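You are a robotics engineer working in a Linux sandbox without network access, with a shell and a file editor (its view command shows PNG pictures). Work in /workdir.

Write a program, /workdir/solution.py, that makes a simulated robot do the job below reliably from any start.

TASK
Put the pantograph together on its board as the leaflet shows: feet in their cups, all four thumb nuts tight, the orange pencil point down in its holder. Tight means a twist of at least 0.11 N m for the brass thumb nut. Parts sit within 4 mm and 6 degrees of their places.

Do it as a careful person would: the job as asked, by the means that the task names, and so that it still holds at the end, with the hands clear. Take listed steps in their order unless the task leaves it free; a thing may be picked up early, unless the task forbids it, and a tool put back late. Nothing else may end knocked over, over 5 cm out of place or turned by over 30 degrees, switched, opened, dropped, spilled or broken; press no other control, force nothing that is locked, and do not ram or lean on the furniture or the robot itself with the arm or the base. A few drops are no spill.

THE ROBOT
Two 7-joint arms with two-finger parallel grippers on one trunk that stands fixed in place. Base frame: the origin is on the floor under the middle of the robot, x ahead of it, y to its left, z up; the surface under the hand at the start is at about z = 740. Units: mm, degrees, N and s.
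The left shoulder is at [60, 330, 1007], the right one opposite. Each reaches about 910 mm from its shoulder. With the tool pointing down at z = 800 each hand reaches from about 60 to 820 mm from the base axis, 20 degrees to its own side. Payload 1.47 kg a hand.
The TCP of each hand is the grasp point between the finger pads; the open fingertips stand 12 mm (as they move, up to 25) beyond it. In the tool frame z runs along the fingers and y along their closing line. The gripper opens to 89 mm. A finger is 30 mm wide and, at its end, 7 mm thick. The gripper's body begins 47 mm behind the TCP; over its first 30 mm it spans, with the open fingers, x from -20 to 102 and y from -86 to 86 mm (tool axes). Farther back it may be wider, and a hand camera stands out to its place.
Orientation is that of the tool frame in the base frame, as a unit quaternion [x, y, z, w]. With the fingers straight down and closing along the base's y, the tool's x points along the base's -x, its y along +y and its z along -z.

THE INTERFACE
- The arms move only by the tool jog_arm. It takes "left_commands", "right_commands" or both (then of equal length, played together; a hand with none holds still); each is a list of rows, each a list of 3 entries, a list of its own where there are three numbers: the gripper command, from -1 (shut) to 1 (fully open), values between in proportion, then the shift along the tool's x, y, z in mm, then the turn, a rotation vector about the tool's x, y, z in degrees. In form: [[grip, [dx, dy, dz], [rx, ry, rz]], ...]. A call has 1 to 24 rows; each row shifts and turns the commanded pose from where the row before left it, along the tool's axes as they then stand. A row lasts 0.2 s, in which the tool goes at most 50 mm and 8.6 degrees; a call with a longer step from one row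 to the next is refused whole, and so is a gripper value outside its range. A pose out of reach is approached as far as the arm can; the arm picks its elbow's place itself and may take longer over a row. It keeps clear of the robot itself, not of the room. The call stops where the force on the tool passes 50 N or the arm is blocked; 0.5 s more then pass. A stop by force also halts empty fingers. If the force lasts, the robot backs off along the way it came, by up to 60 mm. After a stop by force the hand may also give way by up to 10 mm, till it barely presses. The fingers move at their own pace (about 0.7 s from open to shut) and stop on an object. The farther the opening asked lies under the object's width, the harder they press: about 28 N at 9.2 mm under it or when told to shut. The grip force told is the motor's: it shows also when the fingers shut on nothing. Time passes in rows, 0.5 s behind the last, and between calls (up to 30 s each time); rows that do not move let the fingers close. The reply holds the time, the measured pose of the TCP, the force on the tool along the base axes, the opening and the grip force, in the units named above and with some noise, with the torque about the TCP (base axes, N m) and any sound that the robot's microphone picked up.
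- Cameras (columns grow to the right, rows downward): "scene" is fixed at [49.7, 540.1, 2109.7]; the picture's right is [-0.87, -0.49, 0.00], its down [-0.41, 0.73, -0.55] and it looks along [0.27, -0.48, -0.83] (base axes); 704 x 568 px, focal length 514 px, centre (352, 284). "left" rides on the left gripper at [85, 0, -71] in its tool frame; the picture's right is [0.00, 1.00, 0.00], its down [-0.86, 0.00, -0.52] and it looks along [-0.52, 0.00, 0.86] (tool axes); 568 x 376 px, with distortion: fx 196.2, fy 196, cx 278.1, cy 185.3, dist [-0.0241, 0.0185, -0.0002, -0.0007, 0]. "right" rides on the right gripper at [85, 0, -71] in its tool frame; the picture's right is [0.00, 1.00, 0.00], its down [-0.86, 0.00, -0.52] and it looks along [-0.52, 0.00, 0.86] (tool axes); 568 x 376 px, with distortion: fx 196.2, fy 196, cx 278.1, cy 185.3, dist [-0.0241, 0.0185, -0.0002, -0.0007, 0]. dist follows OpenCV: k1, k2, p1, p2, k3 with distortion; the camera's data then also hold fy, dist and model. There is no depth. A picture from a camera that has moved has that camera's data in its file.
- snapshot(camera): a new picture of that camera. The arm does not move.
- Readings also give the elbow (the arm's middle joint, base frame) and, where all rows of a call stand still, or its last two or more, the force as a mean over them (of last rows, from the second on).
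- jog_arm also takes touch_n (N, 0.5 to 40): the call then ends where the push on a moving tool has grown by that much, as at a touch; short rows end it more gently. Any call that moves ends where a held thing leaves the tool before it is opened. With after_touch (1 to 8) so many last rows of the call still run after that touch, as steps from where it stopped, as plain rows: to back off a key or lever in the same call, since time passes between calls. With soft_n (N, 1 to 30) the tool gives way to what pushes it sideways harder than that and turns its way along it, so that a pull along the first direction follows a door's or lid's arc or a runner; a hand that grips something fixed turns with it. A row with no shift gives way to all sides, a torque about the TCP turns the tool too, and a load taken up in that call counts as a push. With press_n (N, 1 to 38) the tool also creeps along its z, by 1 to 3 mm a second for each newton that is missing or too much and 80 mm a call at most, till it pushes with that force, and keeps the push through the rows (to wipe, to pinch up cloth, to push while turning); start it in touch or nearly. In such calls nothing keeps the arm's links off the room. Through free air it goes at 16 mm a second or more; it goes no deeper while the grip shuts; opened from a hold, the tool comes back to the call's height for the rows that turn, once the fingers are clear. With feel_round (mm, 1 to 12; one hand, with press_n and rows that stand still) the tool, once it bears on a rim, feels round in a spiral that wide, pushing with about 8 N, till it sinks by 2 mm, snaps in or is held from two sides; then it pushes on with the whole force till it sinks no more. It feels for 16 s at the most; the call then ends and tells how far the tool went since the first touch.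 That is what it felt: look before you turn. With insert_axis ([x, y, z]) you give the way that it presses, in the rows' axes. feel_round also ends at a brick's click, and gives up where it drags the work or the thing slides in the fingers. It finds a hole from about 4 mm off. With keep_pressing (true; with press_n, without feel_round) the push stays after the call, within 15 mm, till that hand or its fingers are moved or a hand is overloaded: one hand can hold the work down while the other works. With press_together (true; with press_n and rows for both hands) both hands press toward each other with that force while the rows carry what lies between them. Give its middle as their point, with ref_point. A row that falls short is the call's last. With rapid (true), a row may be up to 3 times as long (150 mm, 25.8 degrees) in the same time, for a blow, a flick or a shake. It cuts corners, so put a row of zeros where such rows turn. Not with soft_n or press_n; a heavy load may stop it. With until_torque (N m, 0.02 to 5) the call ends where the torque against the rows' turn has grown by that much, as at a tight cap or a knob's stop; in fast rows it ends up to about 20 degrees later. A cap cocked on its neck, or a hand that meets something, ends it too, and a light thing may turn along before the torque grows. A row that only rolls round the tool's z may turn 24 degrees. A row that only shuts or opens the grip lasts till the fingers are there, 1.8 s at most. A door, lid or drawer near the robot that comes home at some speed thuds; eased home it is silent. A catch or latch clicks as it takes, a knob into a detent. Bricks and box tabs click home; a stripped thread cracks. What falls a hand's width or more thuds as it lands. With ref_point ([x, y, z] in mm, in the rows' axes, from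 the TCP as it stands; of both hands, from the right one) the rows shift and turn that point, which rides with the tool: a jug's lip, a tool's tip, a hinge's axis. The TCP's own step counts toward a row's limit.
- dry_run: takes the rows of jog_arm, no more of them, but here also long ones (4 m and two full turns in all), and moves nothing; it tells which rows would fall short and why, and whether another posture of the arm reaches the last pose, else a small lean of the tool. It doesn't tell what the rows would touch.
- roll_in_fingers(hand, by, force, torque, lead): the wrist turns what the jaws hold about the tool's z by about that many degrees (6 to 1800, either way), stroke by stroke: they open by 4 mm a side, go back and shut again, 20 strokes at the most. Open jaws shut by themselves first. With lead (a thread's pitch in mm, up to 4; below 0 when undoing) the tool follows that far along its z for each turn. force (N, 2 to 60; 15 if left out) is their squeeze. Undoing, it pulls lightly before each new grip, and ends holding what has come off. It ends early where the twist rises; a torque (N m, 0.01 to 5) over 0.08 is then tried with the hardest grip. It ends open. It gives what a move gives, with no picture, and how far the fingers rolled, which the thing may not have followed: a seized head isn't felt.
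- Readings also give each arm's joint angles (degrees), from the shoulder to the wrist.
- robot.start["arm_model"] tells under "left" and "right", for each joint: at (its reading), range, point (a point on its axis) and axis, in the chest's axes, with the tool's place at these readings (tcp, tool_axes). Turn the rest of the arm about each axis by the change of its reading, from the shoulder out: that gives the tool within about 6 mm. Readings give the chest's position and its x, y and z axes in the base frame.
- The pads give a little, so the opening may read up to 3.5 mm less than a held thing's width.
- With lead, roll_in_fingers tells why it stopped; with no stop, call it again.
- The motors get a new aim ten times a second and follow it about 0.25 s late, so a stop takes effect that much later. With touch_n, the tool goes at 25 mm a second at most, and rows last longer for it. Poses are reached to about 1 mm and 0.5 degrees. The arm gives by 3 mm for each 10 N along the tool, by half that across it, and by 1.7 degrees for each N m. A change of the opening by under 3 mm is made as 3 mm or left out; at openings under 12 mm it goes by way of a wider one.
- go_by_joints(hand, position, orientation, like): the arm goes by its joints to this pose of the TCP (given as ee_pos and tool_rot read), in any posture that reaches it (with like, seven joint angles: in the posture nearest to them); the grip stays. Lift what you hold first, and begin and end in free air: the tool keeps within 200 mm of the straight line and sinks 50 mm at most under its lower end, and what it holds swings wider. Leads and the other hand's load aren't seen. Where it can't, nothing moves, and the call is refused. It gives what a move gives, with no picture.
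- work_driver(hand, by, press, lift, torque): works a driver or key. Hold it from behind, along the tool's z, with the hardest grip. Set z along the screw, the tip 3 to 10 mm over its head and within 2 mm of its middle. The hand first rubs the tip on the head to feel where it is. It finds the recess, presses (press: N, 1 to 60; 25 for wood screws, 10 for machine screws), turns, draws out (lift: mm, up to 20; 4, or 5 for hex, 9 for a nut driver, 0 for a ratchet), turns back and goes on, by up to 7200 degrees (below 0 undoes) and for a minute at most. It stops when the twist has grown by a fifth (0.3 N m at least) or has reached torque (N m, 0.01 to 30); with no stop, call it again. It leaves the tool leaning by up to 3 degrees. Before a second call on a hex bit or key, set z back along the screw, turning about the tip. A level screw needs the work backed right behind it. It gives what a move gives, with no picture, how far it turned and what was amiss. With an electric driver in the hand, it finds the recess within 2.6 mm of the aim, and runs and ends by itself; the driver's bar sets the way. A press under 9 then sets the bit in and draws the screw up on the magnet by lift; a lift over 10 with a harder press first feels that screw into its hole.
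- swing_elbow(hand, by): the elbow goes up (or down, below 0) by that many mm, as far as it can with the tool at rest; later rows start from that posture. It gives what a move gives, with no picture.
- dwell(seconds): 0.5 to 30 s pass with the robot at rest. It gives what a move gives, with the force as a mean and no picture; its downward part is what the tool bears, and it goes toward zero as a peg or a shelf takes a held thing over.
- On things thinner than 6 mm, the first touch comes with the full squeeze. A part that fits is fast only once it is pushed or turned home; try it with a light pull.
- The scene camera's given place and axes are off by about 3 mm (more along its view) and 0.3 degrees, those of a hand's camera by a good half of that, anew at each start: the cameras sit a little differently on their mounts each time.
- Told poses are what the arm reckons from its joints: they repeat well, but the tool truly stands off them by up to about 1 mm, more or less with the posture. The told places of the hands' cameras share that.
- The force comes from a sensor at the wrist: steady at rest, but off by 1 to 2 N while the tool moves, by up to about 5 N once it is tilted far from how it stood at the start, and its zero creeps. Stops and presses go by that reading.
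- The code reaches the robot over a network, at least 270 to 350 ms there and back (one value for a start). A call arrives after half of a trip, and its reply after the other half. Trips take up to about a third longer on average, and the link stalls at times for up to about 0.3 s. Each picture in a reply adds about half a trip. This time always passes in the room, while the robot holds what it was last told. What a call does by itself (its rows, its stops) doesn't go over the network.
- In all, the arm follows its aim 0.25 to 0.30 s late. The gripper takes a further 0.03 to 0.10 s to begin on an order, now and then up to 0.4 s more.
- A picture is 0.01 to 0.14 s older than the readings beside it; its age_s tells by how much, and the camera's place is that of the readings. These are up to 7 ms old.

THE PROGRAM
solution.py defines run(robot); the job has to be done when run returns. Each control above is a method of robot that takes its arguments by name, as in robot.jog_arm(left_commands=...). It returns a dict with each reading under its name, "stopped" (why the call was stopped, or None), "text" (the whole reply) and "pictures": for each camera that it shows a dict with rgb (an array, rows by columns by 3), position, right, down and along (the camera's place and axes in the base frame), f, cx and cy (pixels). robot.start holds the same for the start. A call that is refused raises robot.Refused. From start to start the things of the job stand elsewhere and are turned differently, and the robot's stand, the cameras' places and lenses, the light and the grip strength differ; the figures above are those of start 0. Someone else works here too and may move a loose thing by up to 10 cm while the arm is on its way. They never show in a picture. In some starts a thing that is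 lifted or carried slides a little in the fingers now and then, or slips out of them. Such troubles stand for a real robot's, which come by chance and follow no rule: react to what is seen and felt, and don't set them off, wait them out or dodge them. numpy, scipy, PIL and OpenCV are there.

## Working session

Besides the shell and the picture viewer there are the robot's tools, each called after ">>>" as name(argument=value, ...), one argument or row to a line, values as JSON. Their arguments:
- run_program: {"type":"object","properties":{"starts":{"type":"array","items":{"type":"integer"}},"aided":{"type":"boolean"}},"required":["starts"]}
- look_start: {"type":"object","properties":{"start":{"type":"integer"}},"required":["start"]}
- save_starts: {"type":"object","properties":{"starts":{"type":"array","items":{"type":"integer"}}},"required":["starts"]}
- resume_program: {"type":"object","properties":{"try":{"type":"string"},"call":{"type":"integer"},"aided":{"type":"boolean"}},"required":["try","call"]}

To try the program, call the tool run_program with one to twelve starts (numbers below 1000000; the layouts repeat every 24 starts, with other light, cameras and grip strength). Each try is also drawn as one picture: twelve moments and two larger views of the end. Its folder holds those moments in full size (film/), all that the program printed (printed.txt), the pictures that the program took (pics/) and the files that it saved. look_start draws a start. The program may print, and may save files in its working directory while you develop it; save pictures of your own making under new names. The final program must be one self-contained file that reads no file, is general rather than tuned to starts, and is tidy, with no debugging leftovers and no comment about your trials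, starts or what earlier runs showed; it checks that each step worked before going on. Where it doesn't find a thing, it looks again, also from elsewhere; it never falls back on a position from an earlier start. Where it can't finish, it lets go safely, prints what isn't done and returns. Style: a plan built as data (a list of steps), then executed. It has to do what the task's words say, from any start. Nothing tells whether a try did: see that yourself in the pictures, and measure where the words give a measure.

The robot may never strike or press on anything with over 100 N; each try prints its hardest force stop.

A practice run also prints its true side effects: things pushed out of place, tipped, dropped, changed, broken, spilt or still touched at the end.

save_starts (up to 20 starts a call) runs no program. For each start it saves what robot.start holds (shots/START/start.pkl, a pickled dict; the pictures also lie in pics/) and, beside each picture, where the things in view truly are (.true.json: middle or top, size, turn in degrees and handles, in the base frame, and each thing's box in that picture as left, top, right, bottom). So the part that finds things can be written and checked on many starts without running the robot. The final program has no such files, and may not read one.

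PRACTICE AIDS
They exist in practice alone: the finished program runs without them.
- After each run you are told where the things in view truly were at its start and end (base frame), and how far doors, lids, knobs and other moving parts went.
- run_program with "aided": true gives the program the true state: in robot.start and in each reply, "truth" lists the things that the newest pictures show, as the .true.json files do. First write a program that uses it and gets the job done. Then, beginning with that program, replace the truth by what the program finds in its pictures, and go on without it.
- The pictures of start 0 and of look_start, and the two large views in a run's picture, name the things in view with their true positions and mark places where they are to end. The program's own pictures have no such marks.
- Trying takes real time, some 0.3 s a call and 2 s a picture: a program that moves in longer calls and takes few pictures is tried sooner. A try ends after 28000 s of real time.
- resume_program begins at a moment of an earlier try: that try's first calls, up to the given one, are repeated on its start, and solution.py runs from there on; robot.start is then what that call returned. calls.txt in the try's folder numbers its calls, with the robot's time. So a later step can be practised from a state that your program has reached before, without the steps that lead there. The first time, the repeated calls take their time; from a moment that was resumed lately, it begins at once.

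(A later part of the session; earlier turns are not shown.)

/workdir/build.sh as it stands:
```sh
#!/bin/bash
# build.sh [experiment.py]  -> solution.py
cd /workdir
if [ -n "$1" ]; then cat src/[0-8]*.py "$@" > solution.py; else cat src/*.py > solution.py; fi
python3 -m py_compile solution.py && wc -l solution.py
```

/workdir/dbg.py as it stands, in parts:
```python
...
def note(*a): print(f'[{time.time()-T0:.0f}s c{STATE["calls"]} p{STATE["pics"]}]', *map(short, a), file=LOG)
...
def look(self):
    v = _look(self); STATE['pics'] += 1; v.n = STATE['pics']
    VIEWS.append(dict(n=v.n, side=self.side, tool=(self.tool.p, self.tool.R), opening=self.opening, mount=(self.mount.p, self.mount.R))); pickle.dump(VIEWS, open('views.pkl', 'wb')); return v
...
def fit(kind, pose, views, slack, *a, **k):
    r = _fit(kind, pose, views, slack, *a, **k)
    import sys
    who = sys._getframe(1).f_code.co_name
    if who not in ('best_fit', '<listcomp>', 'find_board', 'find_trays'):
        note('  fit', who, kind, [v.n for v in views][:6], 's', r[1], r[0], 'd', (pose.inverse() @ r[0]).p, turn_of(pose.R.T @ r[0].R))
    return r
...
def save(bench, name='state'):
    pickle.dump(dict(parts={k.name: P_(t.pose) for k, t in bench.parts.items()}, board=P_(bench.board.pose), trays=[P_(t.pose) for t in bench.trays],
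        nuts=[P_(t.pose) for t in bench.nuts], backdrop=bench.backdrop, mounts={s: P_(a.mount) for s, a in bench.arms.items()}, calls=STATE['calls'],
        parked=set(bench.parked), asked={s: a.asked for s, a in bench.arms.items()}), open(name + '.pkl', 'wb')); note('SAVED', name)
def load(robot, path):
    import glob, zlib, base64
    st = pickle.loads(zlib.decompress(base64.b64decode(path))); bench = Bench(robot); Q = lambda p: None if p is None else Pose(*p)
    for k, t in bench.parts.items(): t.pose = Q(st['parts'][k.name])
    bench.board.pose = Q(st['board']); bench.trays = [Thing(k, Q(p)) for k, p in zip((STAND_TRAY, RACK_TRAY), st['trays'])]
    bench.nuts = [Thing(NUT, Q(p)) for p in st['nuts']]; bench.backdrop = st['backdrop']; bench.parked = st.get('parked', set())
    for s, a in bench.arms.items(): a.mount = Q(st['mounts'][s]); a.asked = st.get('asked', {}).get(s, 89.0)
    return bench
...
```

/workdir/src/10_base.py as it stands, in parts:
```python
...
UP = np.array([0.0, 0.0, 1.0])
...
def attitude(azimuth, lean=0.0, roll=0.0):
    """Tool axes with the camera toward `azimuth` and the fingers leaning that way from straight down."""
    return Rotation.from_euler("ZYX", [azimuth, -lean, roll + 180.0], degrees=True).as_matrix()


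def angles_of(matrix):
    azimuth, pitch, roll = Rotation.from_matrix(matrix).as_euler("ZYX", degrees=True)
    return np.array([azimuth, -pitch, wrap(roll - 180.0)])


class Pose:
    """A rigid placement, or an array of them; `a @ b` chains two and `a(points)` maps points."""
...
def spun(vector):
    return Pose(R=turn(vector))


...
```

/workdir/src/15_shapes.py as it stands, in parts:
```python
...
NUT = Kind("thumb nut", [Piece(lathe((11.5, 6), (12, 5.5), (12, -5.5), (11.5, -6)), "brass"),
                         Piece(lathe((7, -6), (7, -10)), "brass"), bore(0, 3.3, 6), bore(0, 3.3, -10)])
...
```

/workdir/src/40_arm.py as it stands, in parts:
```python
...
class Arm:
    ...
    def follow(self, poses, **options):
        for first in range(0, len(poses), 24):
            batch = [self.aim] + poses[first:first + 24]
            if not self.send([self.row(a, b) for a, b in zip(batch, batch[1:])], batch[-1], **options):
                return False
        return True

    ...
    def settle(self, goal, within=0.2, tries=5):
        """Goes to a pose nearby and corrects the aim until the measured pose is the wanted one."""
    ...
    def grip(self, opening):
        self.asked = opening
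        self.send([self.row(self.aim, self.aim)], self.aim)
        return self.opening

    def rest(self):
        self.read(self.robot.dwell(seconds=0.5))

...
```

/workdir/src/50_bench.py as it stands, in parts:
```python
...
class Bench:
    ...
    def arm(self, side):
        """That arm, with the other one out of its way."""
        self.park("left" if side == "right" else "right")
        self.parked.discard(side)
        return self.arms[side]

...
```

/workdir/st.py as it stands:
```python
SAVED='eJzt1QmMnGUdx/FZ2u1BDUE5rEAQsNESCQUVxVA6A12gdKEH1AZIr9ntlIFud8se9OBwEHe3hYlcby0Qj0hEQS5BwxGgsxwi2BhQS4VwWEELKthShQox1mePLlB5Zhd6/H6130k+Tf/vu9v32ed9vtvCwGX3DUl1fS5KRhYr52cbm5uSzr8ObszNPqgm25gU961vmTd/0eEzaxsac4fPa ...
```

```bash
cd /workdir && cat runs/020_start5/log.txt | tail -20; cat runs/020_start5/joints.txt | tail; tail -12 runs/019_start5/calls.txt; tail -12 runs/019_start5/joints.txt; tail -20 runs/019_start5/log.txt
```

```text
    ~~~~~~~~~~^^^^^^^^^^^^^^^^^
  File "solution.py", line 1021, in settle
    self.follow([Pose(self.aim.p + shift, turn(twist) @ self.aim.R)] * 4)
    ~~~~~~~~~~~^^^^^^^^^^^^^^^^^^^^^^^^^^^^^^^^^^^^^^^^^^^^^^^^^^^^^^^^^^
  File "solution.py", line 947, in follow
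    if not self.send([self.row(a, b) for a, b in zip(batch, batch[1:])], batch[-1], **options):
           ~~~~~~~~~^^^^^^^^^^^^^^^^^^^^^^^^^^^^^^^^^^^^^^^^^^^^^^^^^^^^^^^^^^^^^^^^^^^^^^^^^^
  File "solution.py", line 939, in send
    self.read(self.robot.jog_arm(**{self.side + "_commands": rows}, **options))
              ~~~~~~~~~~~~~~~~~~^^^^^^^^^^^^^^^^^^^^^^^^^^^^^^^^^^^^^^^^^^^^^^
  File "solution.py", line 1462, in g
    STATE['calls'] += 1; return f(*a, **k)
                                ~^^^^^^^^^
           ~~~~~~~~~~~~^^
Refused: row 1 steps farther than a row can; nothing moved

0 l [655. 105. 817.] [159.  -0.   0.] J [  -6.   48.   38.   82.  -31.   61. -164.] E [ 308.  325. 1171.] P [ 562.   -1.   56. -179.] w 35.6 F [0.4 0.3 0.2] [-0.05  0.06 -0.01]
0 r [ 550. -490.  940.] [-18.   5.   0.] J [-10.   7.  -8. 115.   2.  54.  -1.] E [ 143. -353. 1292.] P [453.   0.  54.  -0.] w 88.8 F [ 0.2 -0.3 -0.1] [0.03 0.03 0.01]
1 l [654. 105. 818.] [131.  -0.   0.] J [ -24.   84.   92.   78.  -84.   93. -175.] E [ 347.  400. 1039.] P [ 562.   -0.   56. -151.] w 35.6 F [ 0.1 -0.4  0.3] [ 0.03  0.04 -0.01]
2 l [654. 105. 816.] [131.   0.   0.] J [ -24.   88.   96.   78.  -88.   96. -175.] E [ 349.  399. 1025.] P [ 563.   -0.   56. -151.] w 35.6 F [0.3 0.3 0.3] [-0.06  0.05  0.  ]
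374 681.8 s jog_arm
375 683.1 s dwell
376 683.4 s snapshot
377 702.1 s roll_in_fingers
378 703.4 s dwell
379 703.7 s snapshot
380 731.2 s roll_in_fingers
381 732.5 s dwell
382 732.8 s snapshot
383 761.2 s roll_in_fingers
384 762.5 s dwell
385 762.9 s snapshot
71 l [655. 105. 822.] [-21.  -0.   0.] J [14. 42.  9. 82. -7. 57.  4.] E [ 284.  265. 1192.] P [564.   0.  57.  -0.] w 23.7 F [ 0.4  0.4 -0.3] [-0.07  0.07  0.  ]
72 l [654. 105. 822.] [-21.   0.  -0.] J [14. 41.  9. 83. -7. 56.  4.] E [ 283.  267. 1194.] P [562.  -0.  56.   0.] w 23.7 F [ 0.2  0.3 -0.2] [-0.05  0.04 -0.01]
73 l [654. 105. 822.] [-21.   0.  -0.] J [14. 41.  9. 83. -7. 56.  4.] E [ 283.  267. 1194.] P [562.  -0.  56.   0.] w 23.7 F [ 0.5  0.  -0.2] [-0.01  0.07 -0.01]
75 l [655. 103. 818.] [-21.   0.  -0.] J [14. 42.  9. 83. -7. 56.  4.] E [ 284.  266. 1192.] P [563.  -0.  56.   0.] w 23.7 F [0.4 0.2 0.9] [-0.03  0.09  0.  ]
76 l [655. 104. 818.] [-21.   0.  -0.] J [14. 42.  9. 83. -7. 56.  4.] E [ 284.  266. 1192.] P [563.  -0.  56.   0.] w 23.7 F [ 0.3 -0.2  0.6] [-0.03  0.06  0.  ]
77 l [655. 104. 818.] [-21.   0.  -0.] J [14. 42.  9. 83. -7. 56.  4.] E [ 284.  266. 1192.] P [563.  -0.  56.   0.] w 23.7 F [0.1 0.1 0.4] [-0.05  0.06  0.  ]
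79 l [655. 105. 819.] [159.  -0.   0.] J [  -7.   49.   40.   81.  -33.   62. -163.] E [ 310.  328. 1169.] P [ 563.   -0.   56. -179.] w 35.6 F [0.2 0.1 0.3] [-0.02  0.03 -0.01]
80 l [655. 105. 819.] [159.  -0.   0.] J [  -7.   49.   40.   81.  -33.   62. -163.] E [ 310.  328. 1169.] P [ 563.   -0.   56. -179.] w 35.6 F [0.3 0.3 0.3] [-0.05  0.06 -0.01]
82 l [655. 105. 817.] [159.  -0.   1.] J [  -7.   49.   39.   81.  -32.   61. -164.] E [ 309.  327. 1170.] P [ 563.   -1.   56. -179.] w 35.6 F [0.4 0.3 0.2] [-0.06  0.06  0.  ]
83 l [655. 105. 817.] [159.  -0.   1.] J [  -7.   49.   39.   81.  -32.   61. -164.] E [ 309.  327. 1170.] P [ 563.   -1.   56. -179.] w 35.6 F [0.3 0.3 0.2] [-0.06  0.05  0.  ]
85 l [655. 105. 817.] [159.  -0.   1.] J [  -6.   48.   38.   82.  -31.   61. -164.] E [ 308.  325. 1171.] P [ 562.   -1.   56. -179.] w 35.6 F [0.6 0.4 0.2] [-0.08  0.1  -0.01]
86 l [655. 105. 817.] [159.  -0.   1.] J [  -6.   48.   38.   82.  -31.   61. -164.] E [ 308.  325. 1171.] P [ 562.   -1.   56. -179.] w 35.6 F [0.5 0.4 0.3] [-0.07  0.08 -0.02]
[927s c59 p13]   fit in_hand thumb nut (13) s 0.83 <[ 0.   0.6 18.3] y-0.0 t179.0> d [-0.36 -0.6  -0.09] [-0.   -0.82  0.  ]
[927s c59 p13] in_hand left thumb nut <[ 0.4  0.  18.2] y-0.0 t179.9> (.) -> <[ 0.   0.6 18.3] y-0.0 t179.0>
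[927s c59 p13] pick thumb nut left 1006 <[640.2   0.7 780.2] y-75.0 t180.0> (. . .) -> <[ 0.   0.6 18.3] y-0.0 t179.0>
[927s c59 p13] got left <[ 0.   0.6 18.3] y-0.0 t179.0> <[-0.  -0.  18.1] y0.0 t180.0>
[943s c65 p15]   fit in_hand thumb nut (14 15) s 0.93 <[-1.1  0.1 18.3] y-0.0 t179.6> d [-1.13  0.51  0.06] [ 0.    0.56 -0.  ]
[943s c65 p15] in_hand left thumb nut <[ 0.   0.6 18.3] y-0.0 t179.0> (. .) -> <[-1.1  0.1 18.3] y-0.0 t179.6>
[943s c65 p15]   fit sighted green bar (14 15) s 0.80 <[695.9  69.3 770.2] y-40.1 t0.0> d [ 0.01 -0.24  1.13] [ 0.    0.   -0.32]
[943s c65 p15] stud [653.81 104.63 790.08] [653.86 104.68 791.22]
[943s c65 p15] tool at collar contact <[654.9 104.4 819.5] y-20.8 t180.0>
[970s c74 p16] SAVED hover
[977s c75 p16] STOP left stopped in row 6 (left hand): the force on the tool changed by as much as was asked; the commanded pose now lies on the row's line, as far along as the tool got
[984s c76 p16] STOP left stopped in row 4 (left hand): the force on the tool changed by as much as was asked; the commanded pose now lies on the row's line, as far along as the tool got
[992s c78 p17] lowered [ 0.29 -0.57 -0.98] [0.1 0.1 0.4] [-0.05  0.06  0.  ]
[992s c78 p17] SAVED down
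[1054s c81 p18]   fit run thumb nut (18) s 0.62 <[654.  105.1 793.4] y-20.8 t0.0> d [-0.01  0.4  -7.1 ] [0. 0. 0.]
[1054s c81 p18] nut [0.13 0.38 2.21] 0.62
[1133s c84 p19]   fit run thumb nut (19) s 0.61 <[654.  105.1 792.5] y-20.8 t0.0> d [-0.    0.43 -6.68] [0. 0. 0.]
[1133s c84 p19] nut [0.15 0.4  1.23] 0.61
[1218s c87 p20]   fit run thumb nut (20) s 0.61 <[653.9 104.9 791.4] y-20.8 t0.0> d [-0.02  0.25 -7.2 ] [0. 0. 0.]
[1218s c87 p20] nut [0.07 0.24 0.21] 0.61
```

```bash
cd /workdir && cat > x3.py <<'E'

@guarded
def run(robot):
    bench=load(robot,SAVED); arm=bench.arms['left']; arm.asked=34.0
    axis=np.array([654.0,105.0,791.4]); yaw=-20.8
    def tool(a,z): return Pose([*axis[:2],z+18.1],attitude(yaw+a,0))
    def rolls(total,step): return [arm.aim@spun(UP*a*np.sign(total)) for a in np.arange(step,abs(total)+.1,step)]
    arm.follow(rolls(-300,20.0))
    z=791.4; done=False
    for k in range(7):
        arm.settle(tool(120,z),0.4); arm.grip(0.0); t0=arm.torque; note('grip',arm.opening,arm.force,arm.torque)
        ok=arm.follow(rolls(240,12.0),until_torque=0.07); note('stroke',angles_of(arm.tool.R)[0]-yaw,arm.force,arm.torque,str(arm.reply['stopped'])[:150],STATE['clock'])
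        if not ok: break
        arm.grip(32.0); z-=0.67
        arm.follow(rolls(-240,20.0))
    arm.rest(); save(bench,'snug')
    for k in range(30):
        arm.follow([arm.aim@spun(UP*3.0)]*3); note('step',angles_of(arm.tool.R)[0]-yaw,arm.force,arm.torque*100)
        if abs(arm.torque[2])>0.7: break
    arm.grip(36.0); v=arm.look(); p,s=fit(NUT,Pose([*axis[:2],788]),[v],(.3,.3,4,0,0,0)); note('nut',p.p,s)
E
./build.sh dbg.py st.py x3.py
```

```text
1506 solution.py
```

>>> resume_program(
  try="019_start5",
  call=385,
)

```text
start 5: the program ran to its end; ended at 916 s after 81 calls; force stops 0; side effects: none; picture: runs/021_start5/film.png
truly, at the start (base frame, mm): pantograph board middle [717.0, 89.0, 760.0], turned -88.0 degrees; red pantograph bar middle [727.0, 450.0, 768.0], turned 0.0 degrees; green pantograph bar middle [708.0, 365.0, 764.0], turned 169.0 degrees; blue pantograph bar middle [735.0, -150.0, 770.0], turned 0.0 degrees; yellow pantograph bar middle [735.0, -210.0, 773.0], turned 0.0 degrees; jumbo pencil middle [737.0, 511.0, 801.0], turned -90.0 degrees; brass thumb nut middle [596.0, -335.0, 748.0], turned -21.0 degrees; brass thumb nut middle [713.0, -313.0, 752.0], turned 175.0 degrees; brass thumb nut middle [617.0, -212.0, 757.0], turned -164.0 degrees; brass thumb nut middle [883.0, -244.0, 752.0], turned -117.0 degrees; upper bar board middle [735.0, -210.0, 755.0], turned -90.0 degrees
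truly, at the end (base frame, mm): pantograph board middle [717.0, 89.0, 760.0], turned -88.0 degrees; red pantograph bar middle [734.0, 181.0, 771.0], turned -40.0 degrees; green pantograph bar middle [696.0, 70.0, 771.0], turned -40.0 degrees; blue pantograph bar middle [738.0, 35.0, 772.0], turned -136.0 degrees; yellow pantograph bar middle [694.0, 143.0, 775.0], turned 43.0 degrees; jumbo pencil middle [737.0, 511.0, 801.0], turned -90.0 degrees; brass thumb nut middle [596.0, -335.0, 748.0], turned -21.0 degrees; brass thumb nut middle [713.0, -313.0, 752.0], turned 175.0 degrees; brass thumb nut middle [654.0, 105.0, 786.0], turned 55.0 degrees; brass thumb nut middle [883.0, -244.0, 752.0], turned -117.0 degrees; upper bar board middle [735.0, -210.0, 755.0], turned -90.0 degrees; lower bar board middle [727.0, 450.0, 765.0], turned -90.0 degrees; pantograph leaflet middle [1036.0, 148.0, 873.0], turned -97.0 degrees
```

```bash
cd /workdir && cat runs/021_start5/log.txt | cut -c1-220 | tail -60
```

```text
[13s c4 p2] grip 23.70 [0.5 0.2 0.5] [-0.05  0.11 -0.01]
[43s c5 p2] stroke -120.05 [-0.5 -0.6  0.2] [-0.09  0.11 -0.01] None 777.00
[67s c14 p2] grip 23.70 [0.4 0.5 0.5] [-0.08  0.09 -0.01]
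[99s c15 p2] stroke -120.30 [ 0.4 -0.1  0.5] [-0.02  0.08 -0.01] None 798.50
[116s c20 p2] grip 23.70 [ 0.5 -0.1  0.1] [ 0.    0.07 -0.01]
[148s c21 p2] stroke -120.30 [ 1.7 -0.8  0.3] [-0.06  0.05  0.  ] None 813.50
[172s c30 p2] grip 23.70 [0.4 0.3 0.5] [-0.05  0.06 -0.01]
[207s c31 p2] stroke -120.05 [0.2 0.7 0.3] [-0.11  0.06 -0.01] None 835.50
[223s c36 p2] grip 23.70 [0.2 0.  0.5] [-0.01  0.06 -0.01]
[257s c37 p2] stroke -120.05 [0.4 0.2 0.3] [-0.06  0.    0.  ] None 850.00
[279s c46 p2] grip 23.70 [0.2 0.4 0.6] [-0.04  0.06  0.01]
[293s c47 p2] STOP left stopped in row 7 (left hand): the torque grew by the amount asked; the commanded pose is now the measured one
[293s c47 p2] stroke 54.63 [ 0.3 -0.6  0. ] [-0.09  0.1  -0.1 ] stopped in row 7 (left hand): the torque grew by the amount asked; the commanded pose is now the measured one 868.20
[298s c48 p2] SAVED snug
[305s c49 p2] step 52.01 [0.1 0.2 0.3] [-6.  6.  9.]
[312s c50 p2] step 49.18 [0.1 0.2 0.2] [-5.  7. 11.]
[319s c51 p2] step 46.34 [ 0.8 -0.4  0.2] [ 0. 11. 12.]
[326s c52 p2] step 43.29 [0.5 0.3 0. ] [-7.  9. 18.]
[332s c53 p2] step 40.25 [0.1 0.2 0.2] [-2.  8. 17.]
[339s c54 p2] step 37.35 [ 0.5 -0.2  0.5] [-3.  5. 23.]
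[344s c55 p2] step 34.35 [0.3 0.  0.4] [-7.  1. 22.]
[350s c56 p2] step 31.35 [0.5 0.1 0.1] [-3.  9. 26.]
[357s c57 p2] step 28.25 [0.3 0.  0.2] [-3.  5. 25.]
[363s c58 p2] step 25.27 [ 0.4 -0.1  0.5] [-5.  5. 22.]
[369s c59 p2] step 22.18 [0.4 0.  0.1] [-5.  5. 16.]
[376s c60 p2] step 19.31 [0.2 0.4 0.6] [-6.  7. 17.]
[383s c61 p2] step 16.10 [0.5 0.2 0.1] [-3.  7. 14.]
[389s c62 p2] step 12.89 [0.3 0.5 0.4] [-5.  5. 12.]
[396s c63 p2] step 10.02 [0.5 0.  0.3] [-5.  6.  7.]
[403s c64 p2] step 6.79 [ 0.6 -0.3 -0.1] [-1.  8.  2.]
[410s c65 p2] step 4.25 [0.5 0.3 0.2] [-4.  7. 13.]
[417s c66 p2] step 1.22 [0.5 0.2 0.5] [-4.  6. 20.]
[424s c67 p2] step -1.46 [ 0.8 -0.2  0.3] [-6. 10. 26.]
[431s c68 p2] step -4.74 [ 0.2 -0.3  0.1] [-2.  6. 25.]
[437s c69 p2] step -7.69 [0.5 0.5 0.1] [-9.  8. 19.]
[443s c70 p2] step -10.78 [ 0.2 -0.2  0.1] [-2.  4. 16.]
[448s c71 p2] step -13.86 [ 0.3 -0.1  0.3] [-3.  7. 16.]
[455s c72 p2] step -16.90 [0.2 0.  0.3] [-3.  4. 12.]
[462s c73 p2] step -20.06 [ 1.8 -1.7  0. ] [-5.  3.  9.]
[468s c74 p2] step -23.25 [0.5 0.  0.3] [-2.  9. -2.]
[475s c75 p2] step -25.72 [0.6 0.1 0.1] [-7.  9. 10.]
[482s c76 p2] step -28.74 [-0.1 -0.3  0.3] [-4.  3. 17.]
[489s c77 p2] step -31.82 [0.1 0.2 0.3] [-8.  4. 23.]
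[496s c78 p2] step -34.74 [0.2 0.1 0.3] [-3.  4. 22.]
[504s c81 p3]   fit run thumb nut (3) s 0.72 <[653.6 104.8 789.5] y0.0 t0.0> d [-0.43 -0.17  1.48] [0. 0. 0.]
[504s c81 p3] nut [653.57 104.83 789.48] 0.72
```

```bash
cd /workdir && grep -h "fit sighted" runs/01[5-9]*/log.txt | sed 's/.*fit sighted //' | awk '{k=$1; for(i=1;i<=NF;i++) if($i=="s"){print k, $(i+1); break}}' | sort | awk '{a[$1]=a[$1]" "$2} END{for(k in a) print k, a[k]}'; cat ed.py; cat x2.py; cat st.sh lg.sh; ls runs | tail -22; ls runs/019_start5; sed -n 1,60p dev.py
```

```text
board  0.21 0.25 0.34 0.45 0.56 0.68 0.69 0.72 0.74 0.76 0.76 0.78 0.80 0.81 0.81 0.81 0.81 0.82 0.83 0.84 0.85 0.86 0.87 0.87 0.88 0.88 0.89 0.89 0.92 0.92 0.94 0.94 0.96
red  0.80 0.81 0.82 0.84 0.85 0.86 0.86 0.86 0.87 0.87 0.88 0.90
green  0.48 0.52 0.58 0.75 0.80 0.80 0.81 0.81 0.83 0.85 0.86 0.90 0.92
def sub(f,a,b,n=1):
    f=[g for g in __import__('glob').glob('/workdir/src/'+f+'*.py')+[f] if __import__('os').path.exists(g)][0]
    s=open(f).read(); assert s.count(a)==n,(f,a,s.count(a)); open(f,'w').write(s.replace(a,b))
def between(f,a,b,new):
    f=[g for g in __import__('glob').glob('/workdir/src/'+f+'*.py')+[f] if __import__('os').path.exists(g)][0]
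    s=open(f).read(); i=s.index(a); j=len(s) if b is None else s.index(b,i+1); open(f,'w').write(s[:i]+new+s[j:])

def attempt(bench, f, *a):
    for k in range(4):
        try:
            return f(bench, *a, 1.5 * k)
        except Trouble as e:
            note('RETRY', str(e)); bench.recover()
    raise Trouble('gave up')
@guarded
def run(robot):
    bench=Bench(robot); bench.survey(); note('mounts',*[(a.mount.p,turn_of(a.mount.R)) for a in bench.arms.values()],bench.board.pose)
    try:
        for kind in (RED,GREEN,BLUE,YELLOW): attempt(bench, seat_bar, kind)
    except Trouble as e: print(e)
    for s in SHOULDER: bench.park(s)
    bench.arms['left'].rest(); save(bench)
#!/bin/bash
# st.sh runprefix name -> st.py with SAVED state; prints the call number
python3 - "$1" "$2" <<'PY'
import sys,glob,zlib,base64,pickle
f=glob.glob(f'/workdir/runs/{sys.argv[1]}*/{sys.argv[2]}.pkl')[0]; b=open(f,'rb').read()
open('/workdir/st.py','w').write('\nSAVED=%r\n'%base64.b64encode(zlib.compress(b)).decode()); print(f,'calls',pickle.loads(b)['calls'])
PY
#!/bin/bash
# lg.sh runprefix [pattern]
for r in /workdir/runs/$1*; do echo "== ${r##*/} $(tail -1 $r/log.txt | cut -d']' -f1)"; grep -E "${2:-seat [a-z]* bar|check|RETRY|relay|SOUND|JOINTS|STOP}" $r/log.txt | grep -v "changed by as much" | grep -v "  fit" | cut -c1-200; done
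013_start1
013_start13
013_start5
014_start1
015_start1
016_start1
016_start19
016_start3
016_start5
017_start0
017_start1
017_start19
017_start3
017_start5
018_start0
018_start1
018_start19
018_start3
018_start5
019_start5
020_start5
021_start5
calls.txt
down.pkl
film
film.png
hover.pkl
joints.txt
log.txt
pics
printed.txt
solution.py
views.pkl
import glob,json,os,sys,time
exec(''.join(open(f).read() for f in sorted(glob.glob('/workdir/src/[0-4]*.py'))))
import geo
from truth import things
from mont import mont
NOM=Pose(CAMERA_IN_TOOL,np.array([[0,1,0],[-.8558,0,-.5173],[-.5173,0,.8558]]).T)
def loadview(p,opening=89):
    c=geo.loadcam(p); cam=Pose(c['position'],Rotation.from_matrix(np.array([c['right'],c['down'],c['along']]).T).as_matrix())
    v=View(c,cam@NOM.inverse(),opening); v.name=p; v.side='left' if 'left' in p else 'right'; return v
def dataset(run):
    f=sorted(glob.glob(f'{run}/pics/*.png'))[3:]; p=f'{run}/shots.json'
    if os.path.exists(p): tags=[t[0] for t in json.load(open(p))]
    else: tags=['survey' if geo.loadcam(q)['position'][2]>1030 else '?' for q in f]
    out=[]
    for t,q in zip(tags,f): v=loadview(q); v.tag=t; out.append(v)
    return out
def draw(v,items,s=3,crop=None,edges=True):
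    im=cv2.resize(np.clip(v.rgb*(0.6+0.4*v.free[...,None]),0,255).astype(np.uint8)[:,:,::-1],None,fx=s,fy=s,interpolation=cv2.INTER_CUBIC)
    for kind,pose in items:
        for pc,P,px,N in v.outlines(kind,pose):
            for q in px: cv2.circle(im,tuple(np.round((q+.5)*s-.5).astype(int).tolist()),1 if s>3 else 0,(255,0,255),-1)
            if edges:
                for q,w in zip(*v.edges(pc,kind.tone,px,N,2)):
                    if w>.25: cv2.circle(im,tuple(np.round((q+.5)*s-.5).astype(int).tolist()),1 if s>3 else 0,(255,255,0),-1)
    if crop is not None:
        c=v.project(crop[0]); r=crop[1]; im=cv2.getRectSubPix(im,(2*r*s,2*r*s),tuple(map(float,c*s)))
    return im
np.set_printoptions(precision=2,suppress=True,linewidth=200)
RUNS=sorted(glob.glob('/workdir/runs/00[78]_start*'))
def calibrated(run):
    s=int(run.split('start')[1]); V=dataset(run); t=[t for t in things(s) if t['name']=='pantograph board'][0]; B=flat(*t['centre'][:2],752,t['yaw'])
    for side in('left','right'): B,_,_=fit(BOARD,B,[v for v in V if v.side==side],(2,2,0,0,0,.5),(5,3,2,1.5),mount=(1.5,1.5,2,.2,.2,.2))
    return s,V,B
def truepose(s,k):
    t=[t for t in things(s) if t['name'].split()[0]==k.name.split()[0]][0]
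    return flat(*t['centre'],t['yaw'])@Pose([0,0,-{RED:2,GREEN:2,BLUE:-3,YELLOW:0}[k]])
def truescene(s):
    T=things(s); D={}
    for t in T: D.setdefault(t['name'].split()[0],[]).append(t)
    b=D['pantograph'][0] if D['pantograph'][0]['name'].endswith('board') else D['pantograph'][1]
    S=dict(board=Thing(BOARD,flat(*b['centre'][:2],752,b['yaw'])))
    for k in (RED,GREEN,BLUE,YELLOW):
        p=truepose(s,k); t=D[k.name.split()[0]][0]
        if t['tilt']>60: p=Pose(np.array(t['centre'])+[0,3,0],p.R)@spun([-t['tilt'],0,0])
        elif t['tilt']>2: p=p@spun([0,(1 if k is GREEN else -1)*t['tilt'],0])
        S[k.name.split()[0]]=Thing(k,p)
    j=D.get('jumbo',[dict(centre=[704,325,801],yaw=-101)])[0]; S['pencil']=Thing(PENCIL,Pose([*j['centre'][:2],749]))
    S['lt']=Thing(STAND_TRAY,flat(*j['centre'][:2],749,j['yaw']+90)@Pose([0,-60,0]))
    u=D.get('upper',[None])[0]; S['rt']=Thing(RACK_TRAY,flat(*u['centre'][:2],749,u['yaw']+90) if u else Pose([*S['yellow'].pose.p[:2],749],S['yellow'].pose.R))
    for i,t in enumerate(D['brass']):
        loc=S['rt'].pose.inverse()(t['centre']); out=S['rt'].pose.R@([np.sign(loc[0]),0,0] if abs(loc[0])-140>abs(loc[1])-90 else [0,np.sign(loc[1]),0])
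        S[f'n{i}']=Thing(NUT,Pose(t['centre'],turn(np.cross(UP,out)*t['tilt']))@Pose([0,0,2]))
    return S
def between(a,b,z): return flat(*((a+b)/2)[:2],z,bearing(b-a))
import pickle
def runviews(run):
    run=glob.glob(f'/workdir/runs/{run}*')[0]; out={}; files=sorted(glob.glob(f'{run}/pics/*.png')); meta=pickle.load(open(f'{run}/views.pkl','rb'))
    files=files[-len(meta):]
    for m,f in zip(meta,files):
        v=View(geo.loadcam(f),Pose(*m['tool']),m['opening'],Pose(*m['mount'])); v.name=f; v.side=m['side']; v.n=m['n']; out[m['n']]=v
```

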